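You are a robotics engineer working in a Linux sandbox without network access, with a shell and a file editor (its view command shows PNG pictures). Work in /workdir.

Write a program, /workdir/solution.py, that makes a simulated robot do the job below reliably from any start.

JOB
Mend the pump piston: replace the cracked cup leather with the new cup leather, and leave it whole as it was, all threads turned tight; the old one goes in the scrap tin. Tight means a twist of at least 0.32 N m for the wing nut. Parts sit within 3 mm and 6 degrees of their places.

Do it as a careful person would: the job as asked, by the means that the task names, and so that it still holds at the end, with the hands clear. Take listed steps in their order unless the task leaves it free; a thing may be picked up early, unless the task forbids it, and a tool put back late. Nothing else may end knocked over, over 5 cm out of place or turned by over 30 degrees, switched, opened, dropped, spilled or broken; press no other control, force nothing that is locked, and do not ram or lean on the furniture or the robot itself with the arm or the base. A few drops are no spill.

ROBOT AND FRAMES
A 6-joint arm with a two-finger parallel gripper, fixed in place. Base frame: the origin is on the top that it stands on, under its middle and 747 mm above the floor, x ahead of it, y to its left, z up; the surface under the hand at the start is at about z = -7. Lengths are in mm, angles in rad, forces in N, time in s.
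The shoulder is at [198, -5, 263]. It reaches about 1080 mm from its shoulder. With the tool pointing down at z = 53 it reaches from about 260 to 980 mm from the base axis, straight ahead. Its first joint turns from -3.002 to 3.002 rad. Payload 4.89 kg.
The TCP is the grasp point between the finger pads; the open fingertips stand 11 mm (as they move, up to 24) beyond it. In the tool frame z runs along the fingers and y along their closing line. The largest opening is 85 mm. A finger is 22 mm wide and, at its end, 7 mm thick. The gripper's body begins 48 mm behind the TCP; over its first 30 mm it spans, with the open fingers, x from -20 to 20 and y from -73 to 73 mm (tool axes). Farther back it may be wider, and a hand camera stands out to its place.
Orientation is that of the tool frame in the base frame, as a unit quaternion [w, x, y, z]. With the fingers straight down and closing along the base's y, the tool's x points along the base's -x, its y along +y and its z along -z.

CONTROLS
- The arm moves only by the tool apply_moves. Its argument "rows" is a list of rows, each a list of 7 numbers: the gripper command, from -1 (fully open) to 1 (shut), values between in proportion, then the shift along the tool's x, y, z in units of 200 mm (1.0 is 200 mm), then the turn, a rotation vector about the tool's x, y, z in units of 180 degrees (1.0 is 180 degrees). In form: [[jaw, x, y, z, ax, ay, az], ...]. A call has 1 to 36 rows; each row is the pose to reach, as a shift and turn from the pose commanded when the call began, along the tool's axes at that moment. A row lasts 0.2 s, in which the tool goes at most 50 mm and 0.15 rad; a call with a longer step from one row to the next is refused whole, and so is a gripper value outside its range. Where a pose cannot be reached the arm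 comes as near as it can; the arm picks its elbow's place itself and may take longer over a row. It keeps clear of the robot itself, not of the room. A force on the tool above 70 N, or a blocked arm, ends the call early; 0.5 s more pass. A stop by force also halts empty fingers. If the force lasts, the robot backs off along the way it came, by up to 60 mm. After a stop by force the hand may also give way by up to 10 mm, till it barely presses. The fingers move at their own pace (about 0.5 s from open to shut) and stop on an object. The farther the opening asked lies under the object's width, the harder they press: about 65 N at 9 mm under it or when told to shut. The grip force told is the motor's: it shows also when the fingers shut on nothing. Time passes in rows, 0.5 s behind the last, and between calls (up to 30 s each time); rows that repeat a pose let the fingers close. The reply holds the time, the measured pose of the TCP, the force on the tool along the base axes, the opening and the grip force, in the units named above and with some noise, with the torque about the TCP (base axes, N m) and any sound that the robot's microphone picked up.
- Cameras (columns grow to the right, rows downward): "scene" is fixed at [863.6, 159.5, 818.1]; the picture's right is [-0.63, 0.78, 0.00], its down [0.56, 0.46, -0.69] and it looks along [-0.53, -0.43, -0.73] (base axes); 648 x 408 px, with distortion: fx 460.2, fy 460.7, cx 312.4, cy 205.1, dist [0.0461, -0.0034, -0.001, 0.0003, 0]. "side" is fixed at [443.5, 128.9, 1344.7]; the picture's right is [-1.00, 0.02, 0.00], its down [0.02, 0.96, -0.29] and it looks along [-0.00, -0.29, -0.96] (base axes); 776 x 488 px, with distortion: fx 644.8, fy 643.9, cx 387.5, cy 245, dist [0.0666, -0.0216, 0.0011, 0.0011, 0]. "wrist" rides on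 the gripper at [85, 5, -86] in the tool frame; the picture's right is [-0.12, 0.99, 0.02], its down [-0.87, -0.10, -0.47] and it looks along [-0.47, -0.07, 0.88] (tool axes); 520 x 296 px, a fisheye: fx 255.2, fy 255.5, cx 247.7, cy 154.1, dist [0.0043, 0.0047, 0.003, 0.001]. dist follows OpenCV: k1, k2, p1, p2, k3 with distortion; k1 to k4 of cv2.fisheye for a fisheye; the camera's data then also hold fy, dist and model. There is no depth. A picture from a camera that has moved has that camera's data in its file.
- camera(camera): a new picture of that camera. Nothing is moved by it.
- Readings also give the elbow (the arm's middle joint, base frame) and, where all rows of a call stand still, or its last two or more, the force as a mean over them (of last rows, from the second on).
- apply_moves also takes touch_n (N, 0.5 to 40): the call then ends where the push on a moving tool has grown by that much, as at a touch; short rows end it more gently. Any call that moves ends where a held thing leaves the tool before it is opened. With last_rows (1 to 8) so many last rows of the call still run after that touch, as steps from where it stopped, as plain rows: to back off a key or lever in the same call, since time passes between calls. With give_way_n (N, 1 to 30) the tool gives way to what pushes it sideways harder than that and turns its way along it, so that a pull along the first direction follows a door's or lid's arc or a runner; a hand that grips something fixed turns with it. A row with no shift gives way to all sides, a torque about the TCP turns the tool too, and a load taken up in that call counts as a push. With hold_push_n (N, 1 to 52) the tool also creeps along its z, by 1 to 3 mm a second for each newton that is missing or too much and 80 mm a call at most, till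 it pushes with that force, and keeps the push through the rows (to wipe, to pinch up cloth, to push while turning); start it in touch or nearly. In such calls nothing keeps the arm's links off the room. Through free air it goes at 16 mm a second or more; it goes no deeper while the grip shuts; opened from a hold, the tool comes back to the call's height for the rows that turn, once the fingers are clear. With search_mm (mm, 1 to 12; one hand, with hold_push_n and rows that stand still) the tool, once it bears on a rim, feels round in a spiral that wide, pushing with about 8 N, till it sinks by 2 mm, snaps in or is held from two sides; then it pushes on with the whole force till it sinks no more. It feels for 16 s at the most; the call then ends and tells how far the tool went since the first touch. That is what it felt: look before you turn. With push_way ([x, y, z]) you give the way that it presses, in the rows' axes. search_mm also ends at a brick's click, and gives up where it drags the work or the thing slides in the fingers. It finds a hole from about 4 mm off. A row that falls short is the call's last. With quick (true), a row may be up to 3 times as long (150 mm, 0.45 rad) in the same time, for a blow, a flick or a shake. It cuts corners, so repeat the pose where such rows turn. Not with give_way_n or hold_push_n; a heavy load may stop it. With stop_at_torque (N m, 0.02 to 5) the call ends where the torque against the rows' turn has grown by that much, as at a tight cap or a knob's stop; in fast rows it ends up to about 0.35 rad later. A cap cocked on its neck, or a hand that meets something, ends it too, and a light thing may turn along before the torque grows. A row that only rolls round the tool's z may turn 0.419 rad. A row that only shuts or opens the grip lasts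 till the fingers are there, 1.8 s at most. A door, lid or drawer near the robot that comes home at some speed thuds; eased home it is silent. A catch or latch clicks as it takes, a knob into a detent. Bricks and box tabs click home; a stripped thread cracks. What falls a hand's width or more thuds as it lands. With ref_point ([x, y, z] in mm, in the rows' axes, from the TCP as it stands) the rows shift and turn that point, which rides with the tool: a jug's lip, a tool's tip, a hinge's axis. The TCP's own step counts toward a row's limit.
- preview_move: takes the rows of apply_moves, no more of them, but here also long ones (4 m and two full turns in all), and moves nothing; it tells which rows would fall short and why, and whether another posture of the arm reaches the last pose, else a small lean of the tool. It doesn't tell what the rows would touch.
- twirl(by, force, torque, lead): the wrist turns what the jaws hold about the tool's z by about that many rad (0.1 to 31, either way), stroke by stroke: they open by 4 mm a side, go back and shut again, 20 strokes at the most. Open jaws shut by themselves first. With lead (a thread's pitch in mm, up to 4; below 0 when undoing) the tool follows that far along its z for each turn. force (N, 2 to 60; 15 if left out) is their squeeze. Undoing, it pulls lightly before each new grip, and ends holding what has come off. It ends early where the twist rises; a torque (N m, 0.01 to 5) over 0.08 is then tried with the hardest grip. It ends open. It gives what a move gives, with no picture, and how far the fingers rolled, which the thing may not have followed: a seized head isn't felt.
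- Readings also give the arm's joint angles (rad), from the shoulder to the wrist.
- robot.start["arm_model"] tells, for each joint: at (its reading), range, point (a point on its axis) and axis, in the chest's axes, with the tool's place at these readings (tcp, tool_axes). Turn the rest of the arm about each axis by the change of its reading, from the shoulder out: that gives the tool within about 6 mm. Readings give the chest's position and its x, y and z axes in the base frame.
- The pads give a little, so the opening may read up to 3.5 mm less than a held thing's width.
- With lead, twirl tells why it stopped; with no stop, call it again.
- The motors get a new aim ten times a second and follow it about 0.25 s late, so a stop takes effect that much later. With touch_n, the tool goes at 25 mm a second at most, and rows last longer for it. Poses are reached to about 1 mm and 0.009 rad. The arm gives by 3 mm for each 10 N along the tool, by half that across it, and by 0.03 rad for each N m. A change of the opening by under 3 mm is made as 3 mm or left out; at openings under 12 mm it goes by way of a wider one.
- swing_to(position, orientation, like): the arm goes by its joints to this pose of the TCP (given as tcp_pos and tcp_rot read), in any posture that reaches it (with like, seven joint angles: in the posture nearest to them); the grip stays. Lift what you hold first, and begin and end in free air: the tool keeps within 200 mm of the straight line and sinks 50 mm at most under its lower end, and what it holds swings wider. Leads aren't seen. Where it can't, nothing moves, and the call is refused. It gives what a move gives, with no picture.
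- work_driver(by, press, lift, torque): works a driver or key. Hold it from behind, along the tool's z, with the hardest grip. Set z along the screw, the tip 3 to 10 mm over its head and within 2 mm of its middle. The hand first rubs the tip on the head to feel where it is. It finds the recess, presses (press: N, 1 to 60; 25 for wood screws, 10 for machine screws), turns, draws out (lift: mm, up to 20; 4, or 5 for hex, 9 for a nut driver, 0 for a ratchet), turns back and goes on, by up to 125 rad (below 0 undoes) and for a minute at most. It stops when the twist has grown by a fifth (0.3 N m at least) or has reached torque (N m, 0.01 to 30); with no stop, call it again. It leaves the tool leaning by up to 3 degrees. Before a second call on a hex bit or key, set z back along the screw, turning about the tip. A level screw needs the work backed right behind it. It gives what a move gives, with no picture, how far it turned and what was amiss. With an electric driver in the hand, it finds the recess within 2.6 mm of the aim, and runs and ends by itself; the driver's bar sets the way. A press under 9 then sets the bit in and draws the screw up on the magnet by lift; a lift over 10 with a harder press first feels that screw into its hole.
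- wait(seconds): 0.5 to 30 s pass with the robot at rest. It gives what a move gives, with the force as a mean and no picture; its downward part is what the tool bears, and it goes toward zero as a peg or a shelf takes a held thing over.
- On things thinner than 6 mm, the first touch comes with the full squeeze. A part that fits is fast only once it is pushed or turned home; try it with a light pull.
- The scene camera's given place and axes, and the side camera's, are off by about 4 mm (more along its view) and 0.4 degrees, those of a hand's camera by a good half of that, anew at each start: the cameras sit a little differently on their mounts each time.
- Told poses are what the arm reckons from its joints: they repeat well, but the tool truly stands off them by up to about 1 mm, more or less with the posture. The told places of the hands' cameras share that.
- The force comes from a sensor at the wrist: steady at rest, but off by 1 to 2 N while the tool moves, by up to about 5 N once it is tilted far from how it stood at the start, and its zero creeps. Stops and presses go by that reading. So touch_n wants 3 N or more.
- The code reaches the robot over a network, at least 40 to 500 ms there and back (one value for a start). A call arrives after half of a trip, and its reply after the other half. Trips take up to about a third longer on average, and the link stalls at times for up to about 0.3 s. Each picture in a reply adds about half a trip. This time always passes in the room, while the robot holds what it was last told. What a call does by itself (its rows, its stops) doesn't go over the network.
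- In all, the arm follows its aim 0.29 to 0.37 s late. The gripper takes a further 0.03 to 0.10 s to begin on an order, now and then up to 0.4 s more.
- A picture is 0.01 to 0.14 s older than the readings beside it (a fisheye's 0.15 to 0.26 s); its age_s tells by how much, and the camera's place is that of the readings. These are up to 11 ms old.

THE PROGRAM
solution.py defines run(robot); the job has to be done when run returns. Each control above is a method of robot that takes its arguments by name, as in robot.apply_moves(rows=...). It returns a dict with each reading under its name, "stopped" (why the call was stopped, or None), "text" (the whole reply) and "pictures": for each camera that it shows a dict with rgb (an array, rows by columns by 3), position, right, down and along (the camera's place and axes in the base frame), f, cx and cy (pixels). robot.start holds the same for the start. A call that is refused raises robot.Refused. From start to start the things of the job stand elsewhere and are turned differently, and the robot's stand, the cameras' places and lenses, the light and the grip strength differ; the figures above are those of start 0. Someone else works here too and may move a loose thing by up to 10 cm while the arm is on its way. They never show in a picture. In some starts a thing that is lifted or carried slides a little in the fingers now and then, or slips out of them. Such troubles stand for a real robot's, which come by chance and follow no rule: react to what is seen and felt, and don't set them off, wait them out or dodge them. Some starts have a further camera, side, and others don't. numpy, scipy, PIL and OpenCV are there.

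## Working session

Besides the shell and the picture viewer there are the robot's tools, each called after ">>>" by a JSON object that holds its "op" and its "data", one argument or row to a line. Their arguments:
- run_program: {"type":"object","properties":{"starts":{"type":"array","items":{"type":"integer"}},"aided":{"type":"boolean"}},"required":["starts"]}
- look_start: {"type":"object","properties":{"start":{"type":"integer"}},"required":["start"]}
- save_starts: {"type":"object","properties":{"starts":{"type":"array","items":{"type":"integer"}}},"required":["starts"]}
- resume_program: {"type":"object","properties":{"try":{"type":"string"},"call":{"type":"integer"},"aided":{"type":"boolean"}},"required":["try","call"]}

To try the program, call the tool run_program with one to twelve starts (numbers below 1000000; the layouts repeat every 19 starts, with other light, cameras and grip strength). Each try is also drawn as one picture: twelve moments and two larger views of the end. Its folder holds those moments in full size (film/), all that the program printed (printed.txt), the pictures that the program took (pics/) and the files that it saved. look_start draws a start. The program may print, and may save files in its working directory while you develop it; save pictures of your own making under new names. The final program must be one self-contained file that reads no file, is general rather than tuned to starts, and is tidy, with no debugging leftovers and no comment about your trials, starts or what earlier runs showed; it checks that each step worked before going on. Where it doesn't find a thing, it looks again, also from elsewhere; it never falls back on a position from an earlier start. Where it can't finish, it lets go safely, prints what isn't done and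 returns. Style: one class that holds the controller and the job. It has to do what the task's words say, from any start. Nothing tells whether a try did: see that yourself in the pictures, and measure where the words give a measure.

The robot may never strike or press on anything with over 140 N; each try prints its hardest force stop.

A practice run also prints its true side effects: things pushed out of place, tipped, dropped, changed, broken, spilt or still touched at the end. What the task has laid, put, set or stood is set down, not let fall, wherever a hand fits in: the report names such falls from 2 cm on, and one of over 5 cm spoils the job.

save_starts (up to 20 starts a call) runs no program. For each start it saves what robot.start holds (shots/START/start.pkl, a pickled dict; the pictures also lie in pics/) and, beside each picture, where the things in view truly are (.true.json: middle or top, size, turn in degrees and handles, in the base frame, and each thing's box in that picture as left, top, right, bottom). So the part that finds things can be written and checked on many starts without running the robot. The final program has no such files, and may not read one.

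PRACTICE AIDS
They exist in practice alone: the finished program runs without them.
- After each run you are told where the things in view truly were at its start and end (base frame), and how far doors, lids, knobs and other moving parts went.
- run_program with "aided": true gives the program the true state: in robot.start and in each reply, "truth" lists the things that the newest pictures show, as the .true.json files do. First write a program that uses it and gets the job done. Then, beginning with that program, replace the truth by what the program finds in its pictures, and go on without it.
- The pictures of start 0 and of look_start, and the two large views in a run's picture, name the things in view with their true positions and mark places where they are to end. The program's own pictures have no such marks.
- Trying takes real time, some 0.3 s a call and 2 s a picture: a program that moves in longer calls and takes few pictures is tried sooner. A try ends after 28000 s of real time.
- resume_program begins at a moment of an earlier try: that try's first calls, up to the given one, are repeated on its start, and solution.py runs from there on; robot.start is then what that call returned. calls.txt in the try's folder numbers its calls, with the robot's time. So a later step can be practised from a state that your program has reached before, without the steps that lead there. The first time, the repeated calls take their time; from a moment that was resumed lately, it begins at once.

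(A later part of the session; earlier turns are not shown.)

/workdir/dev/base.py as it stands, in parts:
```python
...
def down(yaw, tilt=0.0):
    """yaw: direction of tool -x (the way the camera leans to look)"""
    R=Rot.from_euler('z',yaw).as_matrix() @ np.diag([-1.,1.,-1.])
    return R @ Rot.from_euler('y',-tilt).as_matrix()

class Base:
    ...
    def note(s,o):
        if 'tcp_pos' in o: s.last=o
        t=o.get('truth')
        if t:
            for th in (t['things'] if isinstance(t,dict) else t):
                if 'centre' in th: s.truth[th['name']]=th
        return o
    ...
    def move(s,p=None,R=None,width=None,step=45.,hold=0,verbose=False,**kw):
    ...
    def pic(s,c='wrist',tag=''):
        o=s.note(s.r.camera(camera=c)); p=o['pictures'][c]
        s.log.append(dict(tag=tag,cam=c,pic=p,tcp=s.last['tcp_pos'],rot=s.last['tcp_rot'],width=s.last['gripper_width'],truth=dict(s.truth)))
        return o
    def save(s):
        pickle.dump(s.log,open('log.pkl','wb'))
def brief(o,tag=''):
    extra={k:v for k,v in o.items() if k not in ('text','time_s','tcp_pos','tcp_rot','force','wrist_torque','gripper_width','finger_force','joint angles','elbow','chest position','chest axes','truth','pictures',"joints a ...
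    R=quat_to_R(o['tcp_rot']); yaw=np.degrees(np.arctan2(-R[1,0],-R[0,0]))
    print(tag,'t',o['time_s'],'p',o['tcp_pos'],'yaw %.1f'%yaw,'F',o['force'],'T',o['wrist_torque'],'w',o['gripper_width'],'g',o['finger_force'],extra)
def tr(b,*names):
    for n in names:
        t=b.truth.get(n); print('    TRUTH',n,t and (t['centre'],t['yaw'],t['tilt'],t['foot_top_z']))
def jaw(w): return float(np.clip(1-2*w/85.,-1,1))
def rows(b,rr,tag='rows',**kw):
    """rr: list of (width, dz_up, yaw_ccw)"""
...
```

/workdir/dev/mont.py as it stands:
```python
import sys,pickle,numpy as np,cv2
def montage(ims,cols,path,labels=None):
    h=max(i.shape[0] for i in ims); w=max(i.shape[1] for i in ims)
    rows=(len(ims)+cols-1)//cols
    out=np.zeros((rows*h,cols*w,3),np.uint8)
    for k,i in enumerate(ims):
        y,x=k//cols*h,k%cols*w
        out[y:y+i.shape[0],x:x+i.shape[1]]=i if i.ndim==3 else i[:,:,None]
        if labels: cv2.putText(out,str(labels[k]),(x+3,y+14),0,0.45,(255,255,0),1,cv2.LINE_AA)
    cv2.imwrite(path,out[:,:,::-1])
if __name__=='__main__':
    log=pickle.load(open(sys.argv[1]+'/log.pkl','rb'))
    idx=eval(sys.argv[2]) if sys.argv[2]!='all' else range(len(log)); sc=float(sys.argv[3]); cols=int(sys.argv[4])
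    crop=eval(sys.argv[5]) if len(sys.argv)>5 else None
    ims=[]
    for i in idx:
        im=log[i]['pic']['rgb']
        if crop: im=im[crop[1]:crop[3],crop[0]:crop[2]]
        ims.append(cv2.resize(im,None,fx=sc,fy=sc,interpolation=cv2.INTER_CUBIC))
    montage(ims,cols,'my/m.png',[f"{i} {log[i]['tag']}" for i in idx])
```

View /workdir/my/m.png

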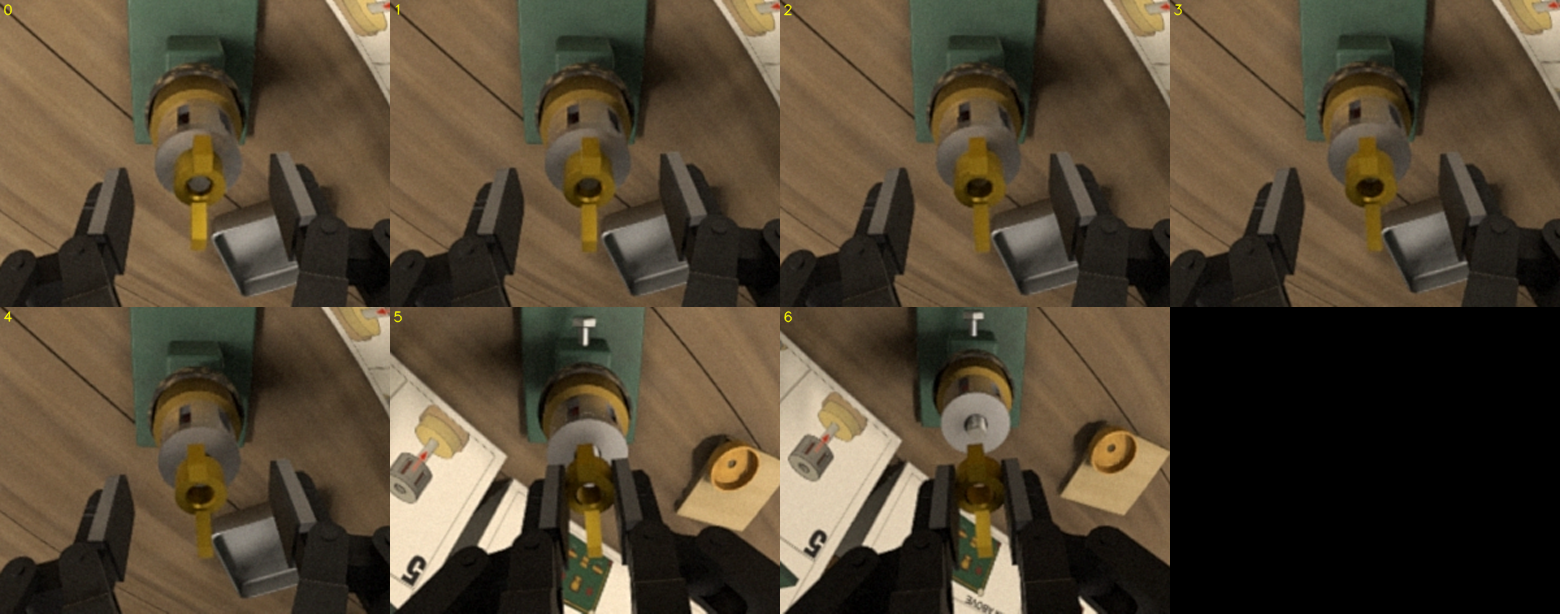

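```bash
cd /workdir && cat >> dev/base.py <<'E'
def ext(w): return np.sqrt(57.1**2-(w/2-4.9)**2)-32.3
def wait(b,t=0.5,tag='wait'):
    o=b.note(b.r.wait(seconds=t)); brief(o,tag); return o
E
cat > dev/e4.py <<'E'
def run(robot):
    b=Base(robot); b.jaw=1.0
    J=np.array([515.5,-309.]); T=-7
    def put(xy,z,w,name):
        b.move([*xy,b.p[2]]); b.move([*xy,z+6]); 
        b.move([*xy,z-4],step=1.5,touch_n=4); b.pic(tag=name+' down')
        b.move(width=w); b.move(b.p+[0,0,40]); b.pic(tag=name+' put'); tr(b,name)
        b.move([*xy,200])
    put([600,-150],T+27,50,'wing nut')
    b.move([*J,200],width=60); b.pic(); b.move([*J,113+23]); b.pic()
    b.move(width=33); wait(b); b.move(b.p+[0,0,60],step=8); wait(b); b.pic(tag='cage held'); tr(b,'valve cage','piston jig')
    put([510,-150],T+29,60,'valve cage')
    b.move([*J,200],width=65); b.pic(); b.move([*J,96.5+22.1]); b.pic()
    b.move(width=40); wait(b); b.move(b.p+[0,0,5],step=2); wait(b);b.move(b.p+[0,0,80],step=8); wait(b); b.pic(tag='spr held'); tr(b,'brass spreader','cracked cup leather','piston jig')
    put([420,-150],T+36.5,65,'brass spreader')
    b.move([*J,200],width=70); b.pic(); b.move([*J,108]); b.pic()
    b.move([*J,92],step=1,touch_n=3); b.pic()
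    b.move([*J,104])
    for w in (57,53,50,46):
        b.move(width=w); wait(b)
    b.pic(); tr(b,'cracked cup leather')
    b.move(b.p+[0,0,5],step=2); wait(b);b.move(b.p+[0,0,85],step=8); wait(b); b.pic(tag='old held'); tr(b,'cracked cup leather','piston jig','piston plate')
    b.move([289,-255,b.p[2]],down(np.radians(163-180-90))); b.pic()
    put([289,-255],T+4+25,62,'cracked cup leather')
    b.move([*J,200],down(np.radians(-32))); b.pic()
    b.save()
E
cat dev/base.py dev/e4.py > solution.py
```

```text
(no output)
```

>>> {"op": "resume_program", "data": {
  "try": "runs/004_start0",
  "call": 64,
  "aided": true
}}

```text
start 0: the program ran to its end; ended at 213 s after 77 calls; force stops 0; side effects: none; picture: runs/005_start0/film.png
truly, at the start (base frame, mm): piston jig middle [516.0, -309.0, 70.0], turned 141.0 degrees; piston plate middle [516.0, -309.0, 74.0], turned 141.0 degrees; cup leather middle [686.0, -250.0, 10.0], turned 169.0 degrees; brass spreader middle [516.0, -309.0, 95.0], turned 141.0 degrees; valve cage middle [516.0, -309.0, 122.0], turned 141.0 degrees; wing nut middle [516.0, -309.0, 149.0], turned 141.0 degrees; cracked cup leather middle [516.0, -309.0, 86.0], turned 141.0 degrees; scrap tin top [289.0, -255.0, -3.0], turned 163.0 degrees; pump piston leaflet middle [324.0, -544.0, 137.0], turned -175.0 degrees; scrap tin middle [289.0, -255.0, 8.0], turned 163.0 degrees
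truly, at the end (base frame, mm): piston jig middle [515.0, -309.0, 70.0], turned 141.0 degrees; piston plate middle [515.0, -310.0, 74.0], turned 141.0 degrees; cup leather middle [686.0, -250.0, 10.0], turned 169.0 degrees; brass spreader middle [420.0, -150.0, 6.0], turned 141.0 degrees; valve cage middle [510.0, -150.0, 8.0], turned 141.0 degrees; wing nut middle [602.0, -151.0, 6.0], turned -32.0 degrees; cracked cup leather middle [289.0, -255.0, 5.0], turned 62.0 degrees; scrap tin top [289.0, -255.0, -3.0], turned 163.0 degrees; spares board middle [729.0, -259.0, -2.0], turned -150.0 degrees; scrap tin middle [289.0, -255.0, 8.0], turned 163.0 degrees; pump piston leaflet middle [324.0, -544.0, 137.0], turned -175.0 degrees; frog game leaflet middle [803.0, -514.0, 137.0], turned -174.0 degrees
0.51, 0.39, -0.51]}
wait t 186.3 p [515.6, -309.3, 103.4] yaw -32.0 F [-0.5, 0.2, -0.2] T [-0.03, -0.07, -0.01] w 53.5 g 0.0 {'mean force': [-0.51, 0.37, -0.54]}
move t 188.0 p [515.7, -309.3, 103.8] yaw -32.0 F [-0.3, 0.5, 0.9] T [-0.05, -0.09, 0.0] w 50.8 g 3.5 {'mean force': [-0.45, 0.49, 0.57]}
wait t 189.1 p [515.6, -309.3, 103.8] yaw -32.0 F [-0.2, 0.4, 0.9] T [-0.05, -0.08, 0.0] w 50.8 g 3.8 {'mean force': [-0.29, 0.44, 0.87]}
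move t 190.2 p [515.6, -308.8, 104.4] yaw -32.0 F [-0.5, 1.4, 1.0] T [-0.09, -0.1, -0.01] w 48.3 g 9.4 {'mean force': [-0.35, 0.95, 0.9]}
wait t 191.3 p [515.6, -308.8, 104.4] yaw -32.0 F [-0.3, 1.2, 0.7] T [-0.05, -0.08, -0.02] w 48.3 g 8.7 {'mean force': [-0.33, 1.23, 0.87]}
    TRUTH cracked cup leather ([515.0, -309.0, 86.0], 140.0, 0, [78.0, 94.0])
move t 192.8 p [515.4, -308.9, 109.1] yaw -32.0 F [0.3, 0.8, -1.3] T [-0.1, 0.02, -0.01] w 48.3 g 8.8 {}
wait t 193.9 p [515.4, -308.9, 109.0] yaw -32.0 F [0.2, 0.5, -1.2] T [-0.07, 0.02, -0.02] w 48.3 g 9.4 {'mean force': [0.04, 0.7, -1.17]}
move t 196.9 p [515.2, -308.7, 193.6] yaw -32.0 F [-0.5, 1.0, -0.6] T [-0.13, -0.08, -0.02] w 48.3 g 9.5 {}
wait t 198.0 p [515.2, -308.7, 193.6] yaw -32.0 F [-0.6, 0.9, -0.9] T [-0.11, -0.1, -0.01] w 48.3 g 8.9 {'mean force': [-0.57, 0.83, -0.88]}
    TRUTH cracked cup leather ([515.0, -309.0, 176.0], 140.0, 0, [168.0, 183.0])
    TRUTH piston jig ([515.0, -309.0, 70.0], 141.0, 0, [-7.0, 147.0])
    TRUTH piston plate ([515.0, -310.0, 74.0], 141.0, 0, [69.0, 79.0])
move t 200.9 p [289.2, -254.7, 193.8] yaw -107.2 F [0.0, -0.2, -1.8] T [0.04, -0.02, -0.01] w 48.1 g 7.4 {}
move t 202.0 p [289.5, -254.7, 193.8] yaw -107.1 F [0.3, -0.3, -1.9] T [0.05, 0.02, -0.01] w 48.1 g 7.9 {'mean force': [0.03, -0.17, -1.72]}
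move t 203.6 p [288.6, -255.0, 28.4] yaw -107.1 F [0.0, 0.2, 0.4] T [-0.02, 0.0, 0.01] w 48.1 g 8.0 {}
move t 205.8 p [288.7, -255.3, 18.7] yaw -107.1 F [0.1, 1.3, 0.0] T [-0.19, 0.01, 0.0] w 48.1 g 7.9 {}
move t 207.1 p [288.7, -255.3, 18.6] yaw -107.1 F [-0.7, 0.2, -0.4] T [-0.02, -0.1, 0.01] w 62.4 g 0.0 {'mean force': [-0.47, 0.07, -0.3]}
move t 208.1 p [288.3, -255.1, 58.3] yaw -107.1 F [-0.4, -0.5, 0.0] T [0.09, -0.06, -0.03] w 62.4 g 0.1 {}
    TRUTH cracked cup leather ([289.0, -255.0, 5.0], 62.0, 0, [-3.0, 13.0])
move t 209.8 p [288.5, -255.3, 200.1] yaw -107.1 F [-0.8, 0.3, -0.8] T [-0.04, -0.11, -0.03] w 62.4 g 0.1 {}
move t 212.7 p [515.7, -308.8, 200.2] yaw -32.0 F [-1.1, -0.7, -1.1] T [0.09, -0.15, 0.0] w 62.4 g 0.1 {}
```

```bash
cd /workdir; d=$(ls -d runs/* | tail -1); grep -E "wait|TRUTH|stopped|sound" $d/printed.txt | cut -c1-200; python3 dev/mont.py $d all 1.3 5 "(110,60,410,296)"
```

```text
move t 130.7 p [601.1, -150.1, 21.4] yaw -32.0 F [0.6, -0.1, 0.2] T [0.0, 0.05, 0.01] w 19.1 g 64.6 {'stopped': "stopped in row 7: the force on the tool changed by as much as was asked; the commanded 
    TRUTH wing nut ([602.0, -151.0, 6.0], -32.0, 0, [-7.0, 19.0])
wait t 140.4 p [514.9, -308.9, 135.1] yaw -32.2 F [0.3, 0.3, 0.1] T [-0.02, 0.03, -0.01] w 36.3 g 17.3 {'mean force': [0.09, 0.15, 0.07]}
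wait t 143.9 p [515.0, -308.8, 195.0] yaw -32.2 F [0.0, 0.6, -1.6] T [-0.09, -0.01, -0.03] w 36.3 g 17.2 {'mean force': [0.03, 0.47, -1.46]}
    TRUTH valve cage ([515.0, -309.0, 182.0], 141.0, 0, [168.0, 197.0])
    TRUTH piston jig ([515.0, -309.0, 70.0], 141.0, 0, [-7.0, 147.0])
move t 149.2 p [509.2, -149.5, 20.9] yaw -32.2 F [0.0, 0.3, 1.2] T [-0.02, -0.04, 0.01] w 36.3 g 16.9 {'stopped': "stopped in row 7: the force on the tool changed by as much as was asked; the commande
    TRUTH valve cage ([510.0, -150.0, 8.0], 141.0, 0, [-7.0, 22.0])
wait t 158.5 p [515.8, -309.4, 118.8] yaw -32.0 F [0.7, 1.8, 1.2] T [-0.14, 0.1, 0.01] w 45.1 g 30.7 {'mean force': [0.73, 1.56, 1.18]}
wait t 161.0 p [515.6, -309.2, 122.6] yaw -32.0 F [-0.6, 0.8, -3.4] T [-0.11, -0.08, -0.01] w 45.1 g 30.9 {'mean force': [-0.28, 0.62, -3.62]}
wait t 165.1 p [515.9, -309.6, 203.4] yaw -32.0 F [-0.3, -0.2, -4.2] T [0.04, -0.04, -0.02] w 45.1 g 30.5 {'mean force': [-0.14, -0.21, -4.17]}
    TRUTH brass spreader ([515.0, -310.0, 180.0], 141.0, 0, [167.0, 193.0])
    TRUTH cracked cup leather ([515.0, -310.0, 86.0], 141.0, 0, [79.0, 94.0])
    TRUTH piston jig ([515.0, -309.0, 70.0], 141.0, 0, [-7.0, 147.0])
move t 170.5 p [420.3, -150.1, 29.6] yaw -32.0 F [0.1, 0.6, -2.9] T [-0.08, 0.02, 0.0] w 45.1 g 30.6 {'stopped': "stopped in row 7: the force on the tool changed by as much as was asked; the commanded
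    TRUTH brass spreader ([420.0, -150.0, 6.0], 141.0, 0, [-7.0, 19.0])
move t 180.7 p [515.6, -309.3, 98.8] yaw -32.0 F [-0.5, -0.3, 1.0] T [0.04, -0.08, 0.0] w 70.8 g 0.0 {'stopped': "stopped in row 12: the force on the tool changed by as much as was asked; the commande
wait t 184.1 p [515.6, -309.4, 103.4] yaw -32.0 F [-0.6, 0.3, -0.8] T [-0.05, -0.08, -0.01] w 57.5 g 0.0 {'mean force': [-0.49, 0.4, -0.5]}
wait t 186.3 p [515.6, -309.3, 103.4] yaw -32.0 F [-0.5, 0.2, -0.2] T [-0.03, -0.07, -0.01] w 53.5 g 0.0 {'mean force': [-0.51, 0.37, -0.54]}
wait t 189.1 p [515.6, -309.3, 103.8] yaw -32.0 F [-0.2, 0.4, 0.9] T [-0.05, -0.08, 0.0] w 50.8 g 3.8 {'mean force': [-0.29, 0.44, 0.87]}
wait t 191.3 p [515.6, -308.8, 104.4] yaw -32.0 F [-0.3, 1.2, 0.7] T [-0.05, -0.08, -0.02] w 48.3 g 8.7 {'mean force': [-0.33, 1.23, 0.87]}
    TRUTH cracked cup leather ([515.0, -309.0, 86.0], 140.0, 0, [78.0, 94.0])
wait t 193.9 p [515.4, -308.9, 109.0] yaw -32.0 F [0.2, 0.5, -1.2] T [-0.07, 0.02, -0.02] w 48.3 g 9.4 {'mean force': [0.04, 0.7, -1.17]}
wait t 198.0 p [515.2, -308.7, 193.6] yaw -32.0 F [-0.6, 0.9, -0.9] T [-0.11, -0.1, -0.01] w 48.3 g 8.9 {'mean force': [-0.57, 0.83, -0.88]}
    TRUTH cracked cup leather ([515.0, -309.0, 176.0], 140.0, 0, [168.0, 183.0])
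    TRUTH piston jig ([515.0, -309.0, 70.0], 141.0, 0, [-7.0, 147.0])
    TRUTH piston plate ([515.0, -310.0, 74.0], 141.0, 0, [69.0, 79.0])
    TRUTH cracked cup leather ([289.0, -255.0, 5.0], 62.0, 0, [-3.0, 13.0])
```

View /workdir/my/m.png

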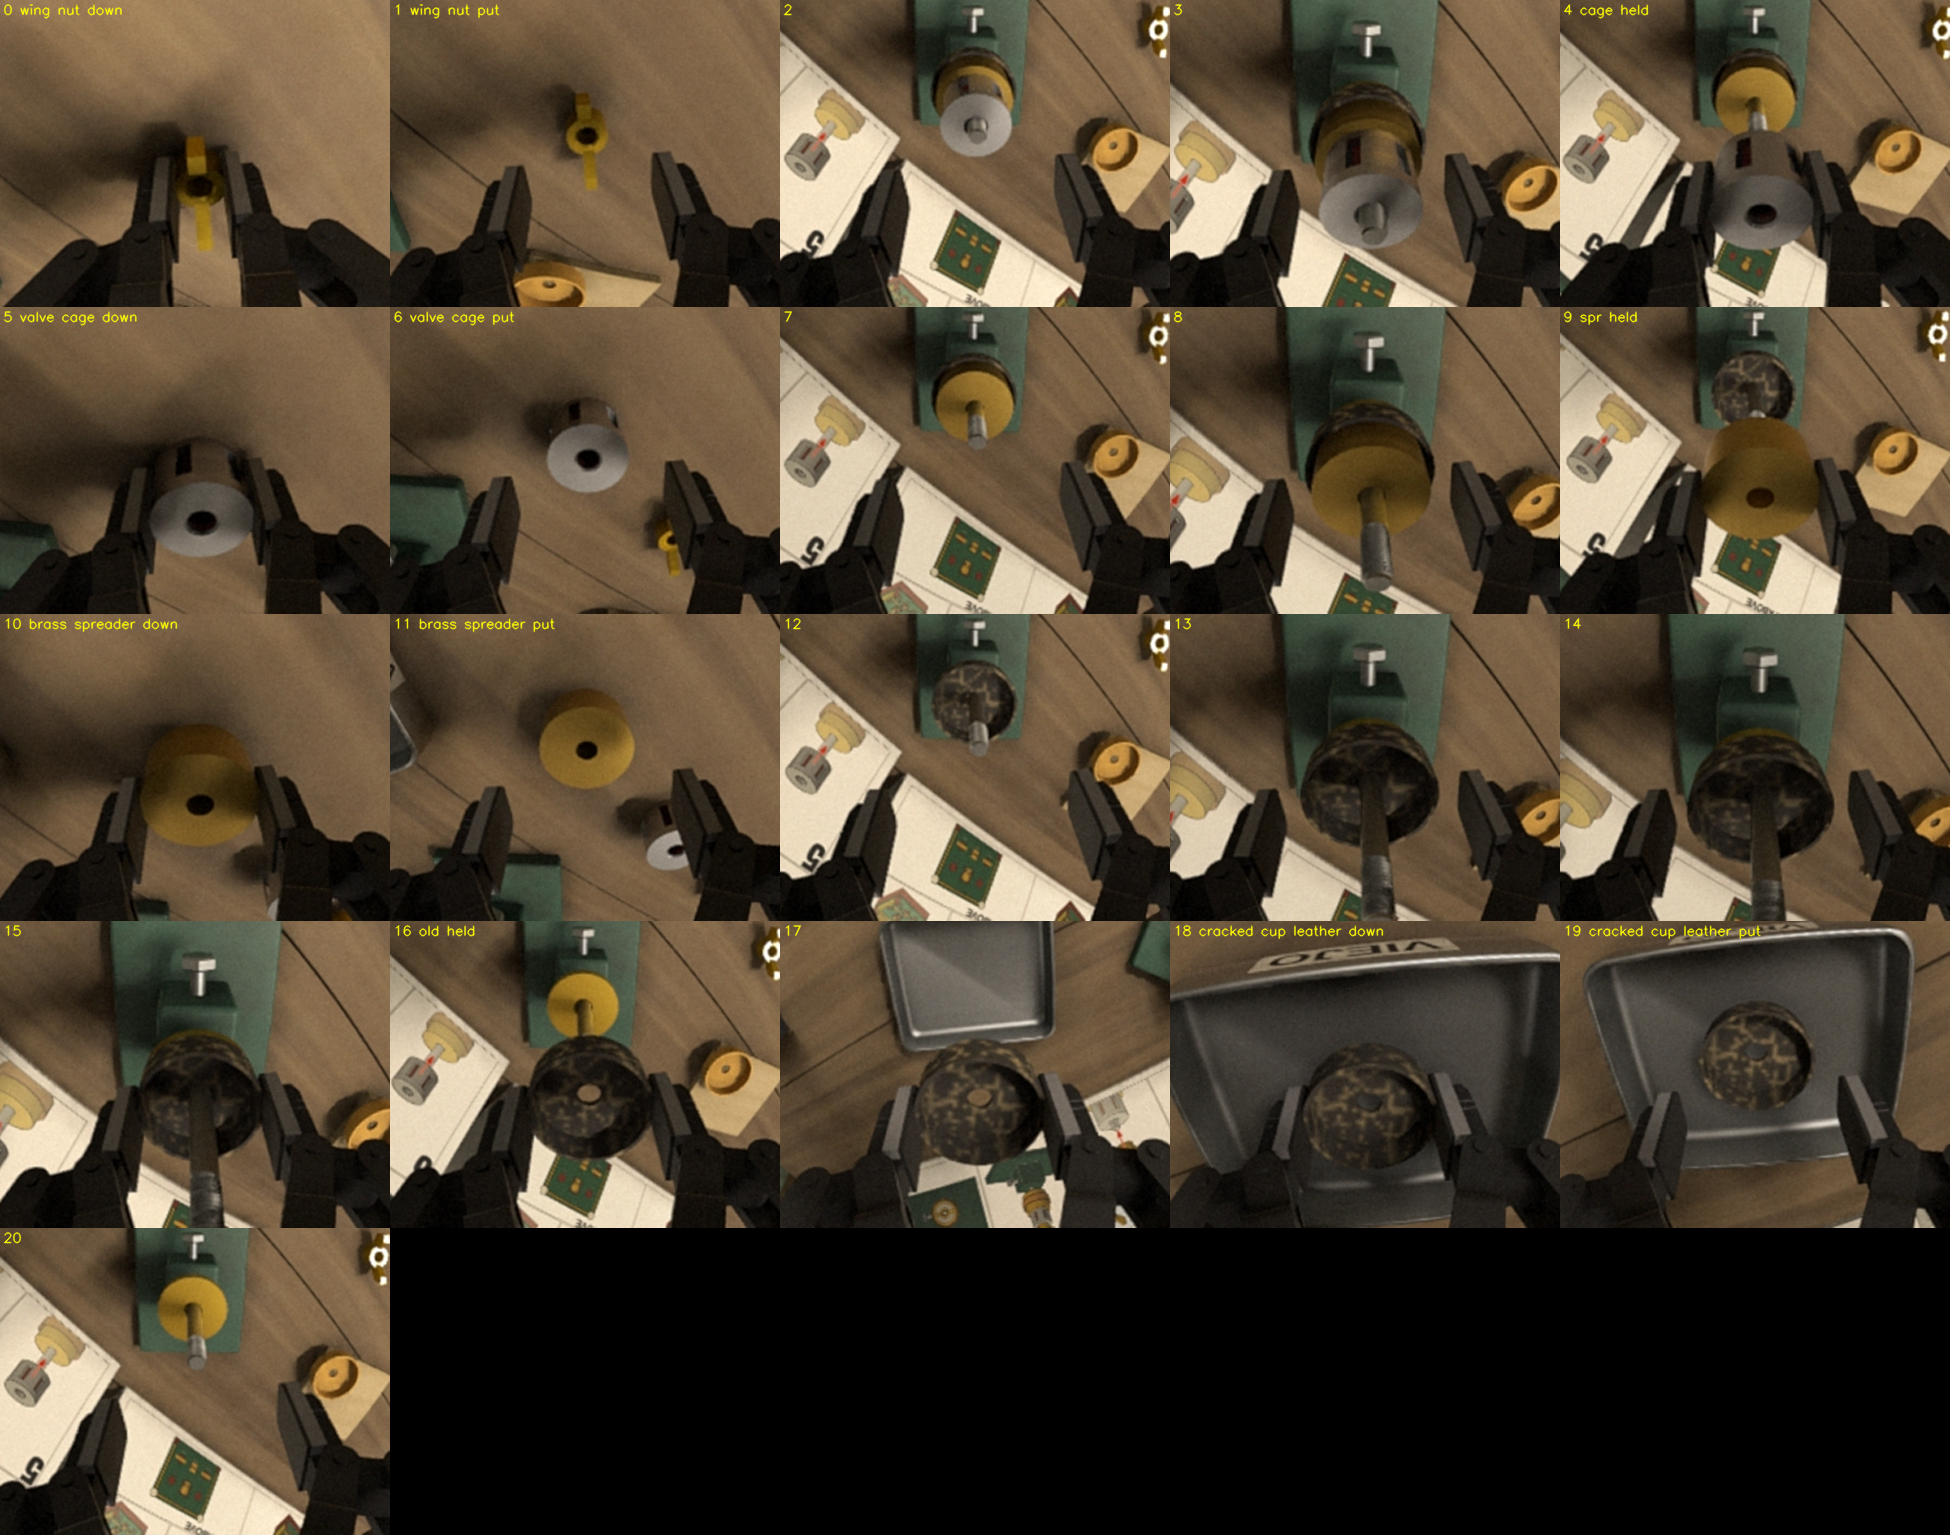

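```bash
cd /workdir && tail -2 runs/005_start0/calls.txt; cat > dev/e5.py <<'E'
def run(robot):
    b=Base(robot); b.jaw=jaw(62)
    J=np.array([515.4,-309.2]); T=-7; top=147
    b.move([686,-250,200],width=70); b.move([686,-250,70]); b.pic(); b.move([686,-250,2+5+21]); b.pic(); tr(b,'cup leather')
    for w in (52,48,44):
        b.move(width=w); wait(b)
    b.move([686,-250,200]); b.pic(); tr(b,'cup leather')
    def probe(z0,offs):
        for dx in offs:
            b.move([J[0]+dx,J[1],z0+4]); 
            o=b.move([J[0]+dx,J[1],z0-5],step=1,touch_n=3)
            print('PROBE',dx,o['tcp_pos'],o['force'],bool(o['stopped']))
            b.move([J[0]+dx,J[1],z0+4])
            if not o['stopped']: break
    b.move([*J,200]); b.pic(); probe(top+26,[2.5,1.7,1.0,0.5]); b.pic(); tr(b,'cup leather')
    b.move([*J,top+30]); b.move([*J,79+26-3],step=4,touch_n=4); b.pic(); tr(b,'cup leather')
    b.move(width=65); b.move([*J,200]); b.pic(); tr(b,'cup leather','piston jig')
    for name,xy,z,w,seat in (('brass spreader',[420,-150],T+36.5,45,82),('valve cage',[510,-150],T+29,36.5,107)):
        b.move([*xy,200]); b.move([*xy,z]); b.move(width=w-8); b.move([*xy,210]); b.move([*J,210]); b.pic(); tr(b,name)
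        probe(top+z-T,[2.5,1.7,1.0,0.5]); b.pic(); tr(b,name)
        b.move([*J,b.p[2]]); b.move([*J,seat+z-T-3],step=4,touch_n=5); b.pic(); tr(b,name)
        b.move(width=65); b.move([*J,200]); b.pic(); tr(b,name,'piston jig')
    b.move([602,-151,200]); b.move([602,-151,T+27]); b.move(width=0); b.move([602,-151,200]); b.move([*J,200]); b.pic(); tr(b,'wing nut')
    b.save()
E
cat dev/base.py dev/e5.py > solution.py
```

```text
140 212.7 s apply_moves
141 212.8 s camera
```

>>> {"op": "resume_program", "data": {
  "try": "runs/005_start0",
  "call": 140,
  "aided": true
}}

```text
start 0: the program ran to its end; ended at 316 s after 81 calls; force stops 0; side effects: pp nut is still touched; picture: runs/006_start0/film.png
truly, at the start (base frame, mm): piston jig middle [516.0, -309.0, 70.0], turned 141.0 degrees; piston plate middle [516.0, -309.0, 74.0], turned 141.0 degrees; cup leather middle [686.0, -250.0, 10.0], turned 169.0 degrees; brass spreader middle [516.0, -309.0, 95.0], turned 141.0 degrees; valve cage middle [516.0, -309.0, 122.0], turned 141.0 degrees; wing nut middle [516.0, -309.0, 149.0], turned 141.0 degrees; cracked cup leather middle [516.0, -309.0, 86.0], turned 141.0 degrees; scrap tin top [289.0, -255.0, -3.0], turned 163.0 degrees; pump piston leaflet middle [324.0, -544.0, 137.0], turned -175.0 degrees; scrap tin middle [289.0, -255.0, 8.0], turned 163.0 degrees
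truly, at the end (base frame, mm): piston jig middle [515.0, -309.0, 70.0], turned 141.0 degrees; piston plate middle [515.0, -310.0, 74.0], turned 140.0 degrees; cup leather middle [515.0, -309.0, 86.0], turned 164.0 degrees; brass spreader middle [515.0, -310.0, 95.0], turned 133.0 degrees; valve cage middle [515.0, -309.0, 122.0], turned 136.0 degrees; wing nut middle [514.0, -309.0, 186.0], turned -32.0 degrees; cracked cup leather middle [289.0, -255.0, 5.0], turned 65.0 degrees; scrap tin top [289.0, -255.0, -3.0], turned 163.0 degrees; spares board middle [729.0, -259.0, -2.0], turned -150.0 degrees; scrap tin middle [289.0, -255.0, 8.0], turned 163.0 degrees; pump piston leaflet middle [324.0, -544.0, 137.0], turned -175.0 degrees; frog game leaflet middle [803.0, -514.0, 137.0], turned -174.0 degrees
 [-0.14, 0.06, -0.01] w 35.9 g 39.1 {}
move t 292.2 p [517.7, -309.2, 180.0] yaw -32.0 F [0.5, 1.1, -1.7] T [-0.16, 0.07, -0.02] w 35.9 g 38.9 {}
move t 294.6 p [516.9, -309.4, 173.5] yaw -32.0 F [0.1, 0.0, -1.3] T [0.0, 0.02, -0.02] w 35.9 g 38.8 {'stopped': "stopped in row 9: the force on the tool changed by as much as was asked; the commanded pose now lies on the row's line, as far along as the tool got"}
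PROBE 1.7 [516.9, -309.4, 173.5] [0.1, 0.0, -1.3] True
move t 295.6 p [517.6, -308.6, 179.9] yaw -32.0 F [-0.4, -0.4, -1.3] T [0.06, -0.06, -0.02] w 35.9 g 38.9 {}
move t 296.6 p [516.9, -309.5, 179.6] yaw -32.0 F [-0.2, -0.3, -1.0] T [0.04, -0.03, -0.01] w 35.9 g 38.9 {}
move t 299.1 p [517.0, -309.2, 171.4] yaw -32.0 F [0.2, -0.1, -1.0] T [0.01, 0.03, 0.0] w 35.9 g 38.7 {}
PROBE 1.0 [517.0, -309.2, 171.4] [0.2, -0.1, -1.0] False
move t 300.1 p [516.7, -309.3, 180.0] yaw -32.0 F [-0.1, 0.4, -0.8] T [-0.06, -0.01, -0.01] w 35.9 g 38.9 {}
    TRUTH valve cage ([516.0, -309.0, 166.0], 136.0, 0, [152.0, 181.0])
move t 301.2 p [515.5, -308.9, 179.8] yaw -32.0 F [-0.1, 0.7, -1.0] T [-0.1, -0.03, -0.01] w 35.9 g 38.8 {}
move t 304.6 p [515.4, -309.2, 135.7] yaw -32.0 F [-0.3, 0.8, -0.1] T [-0.11, -0.06, 0.01] w 35.9 g 38.7 {'stopped': "stopped in row 12: the force on the tool changed by as much as was asked; the commanded pose now lies on the row's line, as far along as the tool got"}
    TRUTH valve cage ([515.0, -309.0, 122.0], 136.0, 0, [108.0, 137.0])
move t 305.9 p [515.3, -309.1, 135.7] yaw -32.0 F [-0.4, 0.5, -0.6] T [-0.07, -0.07, 0.01] w 65.1 g 0.1 {'mean force': [-0.43, 0.45, -0.49]}
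move t 307.0 p [515.7, -309.1, 200.0] yaw -32.0 F [-0.1, 0.4, -1.1] T [-0.06, -0.02, -0.01] w 65.1 g 0.1 {}
    TRUTH valve cage ([515.0, -309.0, 122.0], 136.0, 0, [108.0, 137.0])
    TRUTH piston jig ([515.0, -309.0, 70.0], 141.0, 0, [-7.0, 147.0])
move t 309.0 p [601.8, -150.1, 200.1] yaw -32.0 F [0.5, 0.8, -0.6] T [-0.1, 0.06, 0.0] w 65.1 g 0.2 {}
move t 310.7 p [603.0, -151.1, 20.2] yaw -32.0 F [0.3, 0.2, -0.4] T [-0.03, 0.04, 0.02] w 65.1 g 0.1 {}
move t 312.1 p [602.9, -151.0, 20.0] yaw -32.0 F [0.5, 0.2, -0.5] T [-0.04, 0.06, 0.02] w 19.1 g 64.5 {'mean force': [0.41, 0.27, -0.41]}
move t 314.0 p [602.1, -150.4, 199.8] yaw -32.0 F [-0.2, 0.5, -1.0] T [-0.08, -0.04, -0.02] w 19.1 g 64.5 {}
move t 315.8 p [515.5, -309.0, 199.7] yaw -32.0 F [-0.6, 0.6, -0.7] T [-0.07, -0.09, 0.0] w 19.1 g 64.8 {}
    TRUTH wing nut ([514.0, -309.0, 186.0], -32.0, 0, [173.0, 198.0])
```

```bash
cd /workdir; d=$(ls -d runs/* | tail -1); grep -E "wait|TRUTH|PROBE|sound" $d/printed.txt | cut -c1-200; python3 dev/mont.py $d all 1.3 5 "(110,60,410,296)"; tail -2 $d/calls.txt
```

```text
    TRUTH cup leather ([686.0, -250.0, 10.0], 169.0, 0, [2.0, 18.0])
wait t 219.4 p [686.5, -250.8, 28.8] yaw -32.0 F [0.1, 0.4, -0.2] T [-0.05, 0.04, -0.01] w 51.2 g 3.2 {'mean force': [-0.14, 0.17, -0.12]}
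wait t 221.5 p [686.5, -250.8, 29.1] yaw -32.0 F [0.0, -0.1, 0.7] T [0.0, 0.02, -0.02] w 49.1 g 7.0 {'mean force': [0.05, 0.12, 0.67]}
wait t 223.7 p [686.6, -251.0, 29.6] yaw -32.0 F [0.0, 0.4, 2.2] T [0.01, 0.02, 0.0] w 47.7 g 18.6 {'mean force': [-0.31, 0.35, 2.3]}
    TRUTH cup leather ([685.0, -251.0, 181.0], 168.0, 0, [173.0, 189.0])
PROBE 2.5 [517.8, -309.4, 173.4] [-0.1, 0.7, -0.3] True
PROBE 1.7 [517.4, -309.7, 172.9] [0.1, 0.4, 0.3] True
PROBE 1.0 [516.8, -309.2, 167.8] [0.6, -0.2, 0.1] False
    TRUTH cup leather ([516.0, -309.0, 158.0], 164.0, 1, [150.0, 166.0])
    TRUTH cup leather ([515.0, -309.0, 86.0], 164.0, 0, [79.0, 94.0])
    TRUTH cup leather ([515.0, -309.0, 86.0], 164.0, 0, [79.0, 94.0])
    TRUTH piston jig ([515.0, -309.0, 70.0], 141.0, 0, [-7.0, 147.0])
    TRUTH brass spreader ([514.0, -310.0, 187.0], 136.0, 0, [174.0, 199.0])
PROBE 2.5 [517.0, -309.1, 182.0] [0.2, 0.2, -2.6] True
PROBE 1.7 [517.3, -308.9, 181.8] [-0.3, 0.5, -2.7] True
PROBE 1.0 [516.4, -309.4, 178.6] [0.1, 0.5, -3.1] False
    TRUTH brass spreader ([516.0, -310.0, 164.0], 135.0, 2, [151.0, 178.0])
    TRUTH brass spreader ([515.0, -310.0, 95.0], 134.0, 1, [82.0, 108.0])
    TRUTH brass spreader ([515.0, -310.0, 95.0], 133.0, 0, [82.0, 108.0])
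    TRUTH piston jig ([515.0, -309.0, 70.0], 141.0, 0, [-7.0, 147.0])
    TRUTH valve cage ([514.0, -309.0, 196.0], 136.0, 0, [181.0, 211.0])
PROBE 2.5 [517.6, -309.0, 174.2] [-0.6, 0.1, 0.3] True
PROBE 1.7 [516.9, -309.4, 173.5] [0.1, 0.0, -1.3] True
PROBE 1.0 [517.0, -309.2, 171.4] [0.2, -0.1, -1.0] False
    TRUTH valve cage ([516.0, -309.0, 166.0], 136.0, 0, [152.0, 181.0])
    TRUTH valve cage ([515.0, -309.0, 122.0], 136.0, 0, [108.0, 137.0])
    TRUTH valve cage ([515.0, -309.0, 122.0], 136.0, 0, [108.0, 137.0])
    TRUTH piston jig ([515.0, -309.0, 70.0], 141.0, 0, [-7.0, 147.0])
    TRUTH wing nut ([514.0, -309.0, 186.0], -32.0, 0, [173.0, 198.0])
220 315.8 s apply_moves
221 315.9 s camera
```

View /workdir/my/m.png

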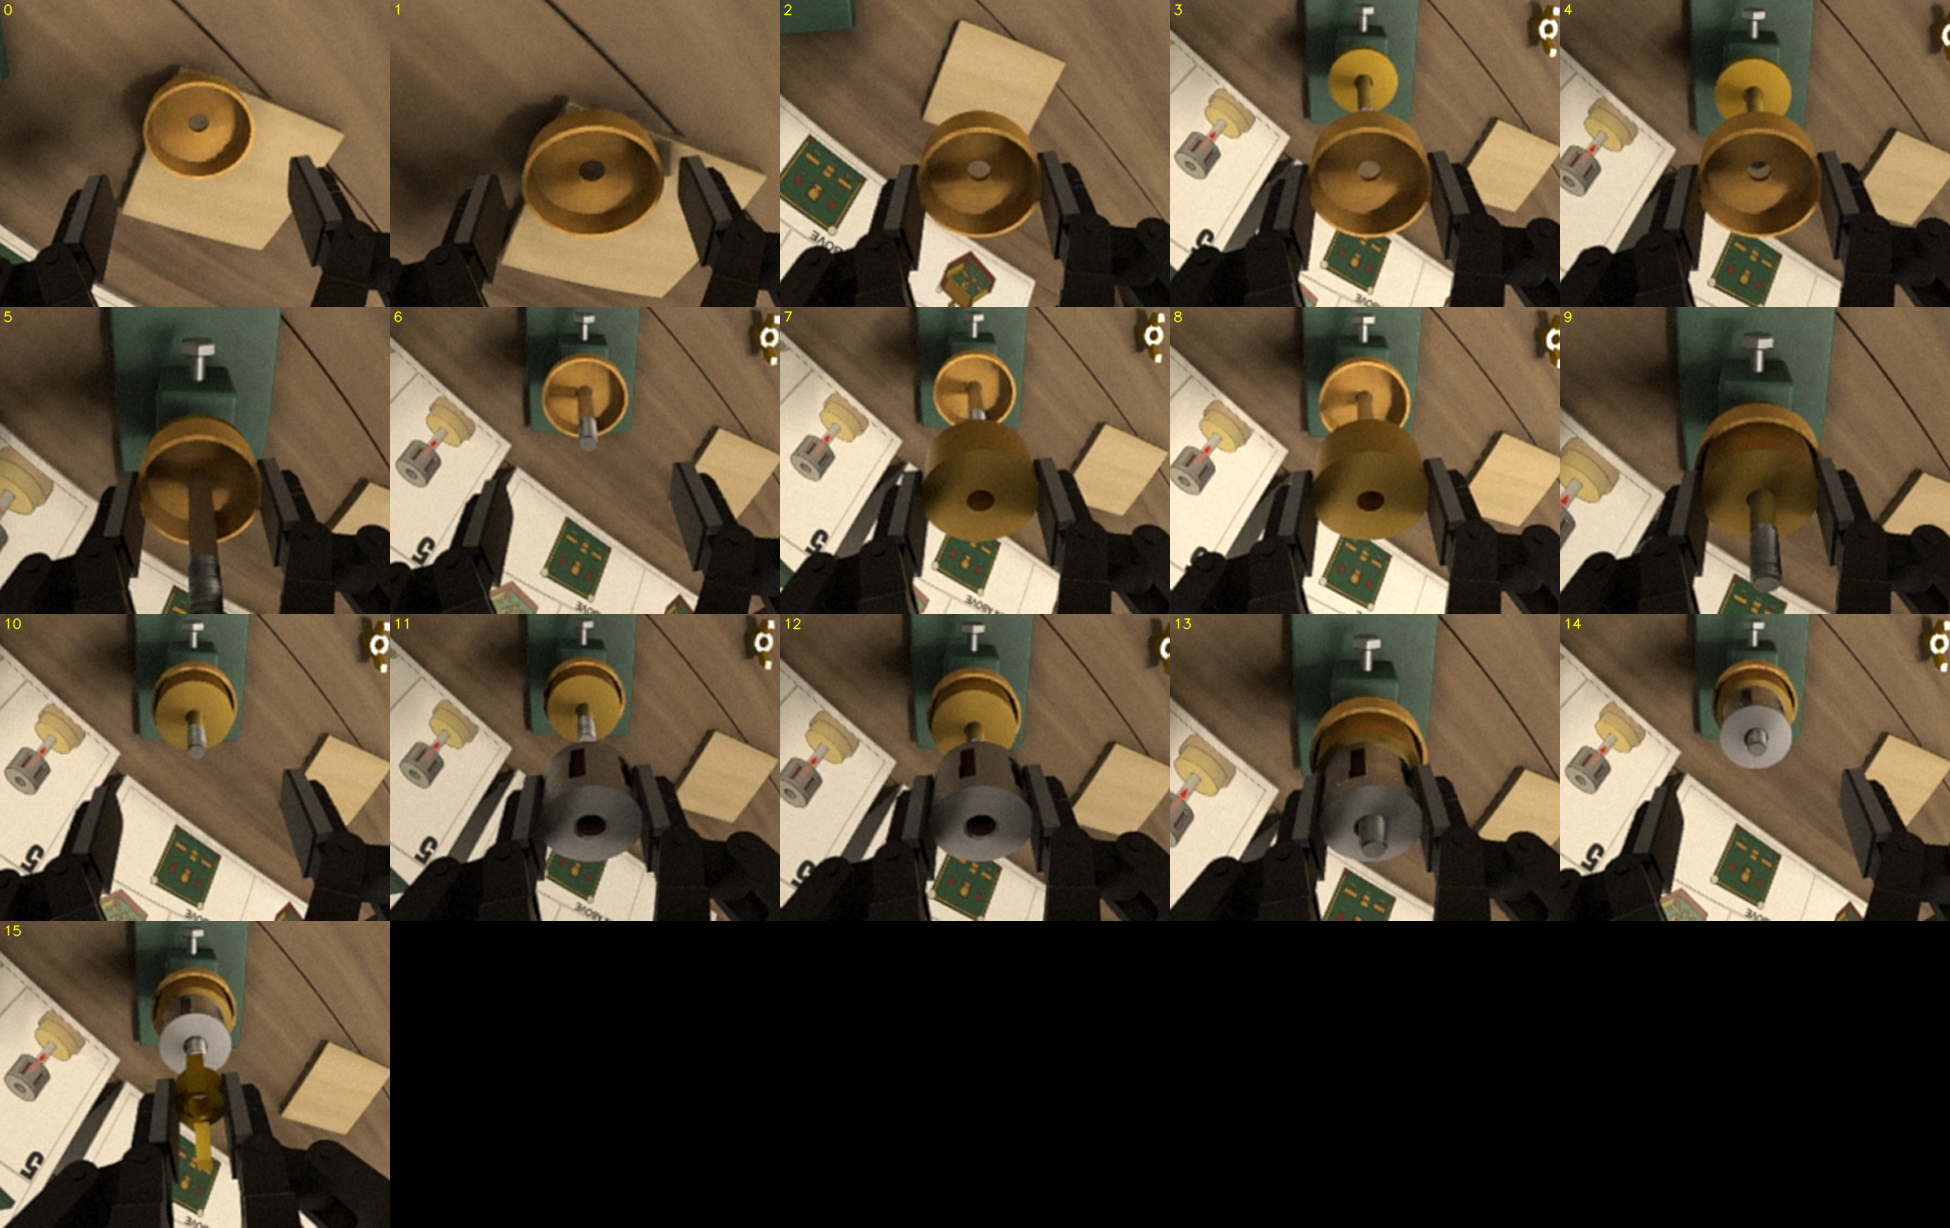

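```bash
cd /workdir && cat > dev/e6.py <<'E'
def run(robot):
    b=Base(robot); b.jaw=1.0
    J=np.array([516.4,-309.2]); T=-7; top=147
    z0=174
    for dx in (3,2,1,0):
        b.move([J[0]+dx,J[1],z0+4]); 
        o=b.move([J[0]+dx,J[1],z0-5],step=1,touch_n=3)
        print('PROBE',dx,o['tcp_pos'],o['force'],bool(o['stopped']))
        if dx: b.move([J[0]+dx,J[1],z0+4])
    b.pic(); tr(b,'wing nut')
    for k in range(20):
        z=b.p[2]; y0=b.R.copy()
        if k<2:
            o=rows(b,[(0,0,0)]+[(0,-1.5,0)]+[(0,-1.5-0.75*i/8,-np.pi*i/8) for i in range(1,9)]+[(0,-2.25,-np.pi)]*2,'turn',stop_at_torque=0.25)
            o=rows(b,[(0,3.5,0)]*3,'pull')
            o=rows(b,[(0,-2,0)],'relax')
        else:
            n=8 if k<10 else 24
            o=rows(b,[(0,0,0)]+[(0,-0.75*i/n,-np.pi*i/n) for i in range(1,n+1)],'turn',stop_at_torque=0.15)
        if o['stopped']: break
        rows(b,[(56,0,0)]+[(56,0,np.pi*i/8) for i in range(1,9)],'back')
        if k in (0,1,2,5): b.pic(); tr(b,'wing nut','piston jig')
    wait(b); b.pic(); tr(b,'wing nut','piston jig')
    for k in range(14):
        o=rows(b,[(0,0,-0.02)]*3,'tight')
        if k%3==2: b.pic(); tr(b,'wing nut','piston jig')
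    b.save()
E
cat dev/base.py dev/e6.py > solution.py
```

```text
(no output)
```

>>> {"op": "resume_program", "data": {
  "try": "runs/006_start0",
  "call": 220,
  "aided": true
}}

```text
start 0: the program ran to its end; ended at 379 s after 46 calls; force stops 0; side effects: pp rod is still touched; picture: runs/007_start0/film.png
truly, at the start (base frame, mm): piston jig middle [516.0, -309.0, 70.0], turned 141.0 degrees; piston plate middle [516.0, -309.0, 74.0], turned 141.0 degrees; cup leather middle [686.0, -250.0, 10.0], turned 169.0 degrees; brass spreader middle [516.0, -309.0, 95.0], turned 141.0 degrees; valve cage middle [516.0, -309.0, 122.0], turned 141.0 degrees; wing nut middle [516.0, -309.0, 149.0], turned 141.0 degrees; cracked cup leather middle [516.0, -309.0, 86.0], turned 141.0 degrees; scrap tin top [289.0, -255.0, -3.0], turned 163.0 degrees; pump piston leaflet middle [324.0, -544.0, 137.0], turned -175.0 degrees; scrap tin middle [289.0, -255.0, 8.0], turned 163.0 degrees
truly, at the end (base frame, mm): piston jig middle [515.0, -309.0, 70.0], turned 141.0 degrees; piston plate middle [515.0, -310.0, 74.0], turned 140.0 degrees; cup leather middle [515.0, -309.0, 86.0], turned 168.0 degrees; brass spreader middle [516.0, -310.0, 95.0], turned 140.0 degrees; valve cage middle [515.0, -309.0, 122.0], turned 136.0 degrees; wing nut middle [593.0, -173.0, 2.0], turned -33.0 degrees; cracked cup leather middle [289.0, -255.0, 5.0], turned 65.0 degrees; scrap tin top [289.0, -255.0, -3.0], turned 163.0 degrees; spares board middle [729.0, -259.0, -2.0], turned -150.0 degrees; scrap tin middle [289.0, -255.0, 8.0], turned 163.0 degrees; pump piston leaflet middle [324.0, -544.0, 137.0], turned -175.0 degrees; frog game leaflet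 middle [803.0, -514.0, 137.0], turned -174.0 degrees
516.5, -309.4, 170.7] yaw -78.9 F [-0.4, 0.1, -0.8] T [-0.01, -0.07, 0.0] w 0.0 g 52.1 {'mean force': [-0.27, 0.34, -0.86]}
tight t 362.0 p [516.5, -309.4, 170.7] yaw -79.9 F [-0.5, 0.1, -0.8] T [-0.01, -0.09, 0.0] w 0.0 g 52.3 {'mean force': [-0.54, 0.04, -0.72]}
tight t 363.3 p [516.5, -309.3, 170.7] yaw -81.4 F [-0.5, 0.3, 0.3] T [-0.04, -0.08, 0.0] w 0.0 g 52.0 {'mean force': [-0.22, 0.15, 0.01]}
    TRUTH wing nut ([593.0, -173.0, 2.0], -33.0, 120, [-12.0, 17.0])
    TRUTH piston jig ([515.0, -309.0, 70.0], 141.0, 0, [-7.0, 147.0])
tight t 364.9 p [516.5, -309.3, 170.7] yaw -82.5 F [0.6, 0.1, -0.3] T [-0.02, 0.07, 0.0] w 0.0 g 52.3 {'mean force': [0.67, 0.27, -0.13]}
tight t 366.2 p [516.5, -309.3, 170.7] yaw -83.4 F [0.3, -0.1, 0.2] T [0.02, 0.03, 0.0] w 0.0 g 51.8 {'mean force': [0.31, -0.13, 0.11]}
tight t 367.6 p [516.5, -309.3, 170.7] yaw -84.7 F [-0.2, -0.2, -0.3] T [0.03, -0.04, -0.01] w 0.0 g 52.0 {'mean force': [-0.02, -0.11, -0.3]}
    TRUTH wing nut ([593.0, -173.0, 2.0], -33.0, 120, [-12.0, 17.0])
    TRUTH piston jig ([515.0, -309.0, 70.0], 141.0, 0, [-7.0, 147.0])
tight t 369.1 p [516.5, -309.3, 170.7] yaw -85.8 F [0.4, -0.6, -0.4] T [0.09, 0.06, -0.01] w 0.0 g 52.2 {'mean force': [0.33, -0.43, -0.23]}
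tight t 370.5 p [516.5, -309.3, 170.7] yaw -86.8 F [-0.4, 0.2, -0.8] T [-0.02, -0.06, 0.0] w 0.0 g 52.1 {'mean force': [-0.42, -0.02, -0.66]}
tight t 371.9 p [516.5, -309.2, 170.7] yaw -88.2 F [0.2, 0.0, -0.7] T [-0.01, 0.01, -0.01] w 0.0 g 52.2 {'mean force': [0.26, 0.05, -0.54]}
    TRUTH wing nut ([593.0, -173.0, 2.0], -33.0, 120, [-12.0, 17.0])
    TRUTH piston jig ([515.0, -309.0, 70.0], 141.0, 0, [-7.0, 147.0])
tight t 373.4 p [516.5, -309.2, 170.7] yaw -89.2 F [-0.2, -0.5, -0.1] T [0.07, -0.04, -0.01] w 0.0 g 51.9 {'mean force': [0.14, -0.33, -0.57]}
tight t 374.7 p [516.5, -309.2, 170.7] yaw -90.2 F [0.4, 0.3, -0.5] T [-0.02, 0.05, 0.0] w 0.0 g 52.3 {'mean force': [0.34, 0.22, -0.48]}
tight t 376.1 p [516.5, -309.2, 170.7] yaw -91.8 F [-0.2, 0.2, -0.3] T [-0.03, -0.05, -0.01] w 0.0 g 51.9 {'mean force': [-0.5, 0.21, -0.09]}
    TRUTH wing nut ([593.0, -173.0, 2.0], -33.0, 120, [-12.0, 17.0])
    TRUTH piston jig ([515.0, -309.0, 70.0], 141.0, 0, [-7.0, 147.0])
tight t 377.6 p [516.5, -309.1, 170.7] yaw -92.8 F [-0.7, -0.3, 0.5] T [0.04, -0.1, -0.01] w 0.0 g 52.3 {'mean force': [-0.38, -0.33, 0.63]}
tight t 379.0 p [516.5, -309.1, 170.7] yaw -93.6 F [1.1, 0.0, 0.5] T [-0.01, 0.14, 0.0] w 0.0 g 51.9 {'mean force': [0.98, 0.03, 0.4]}
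```

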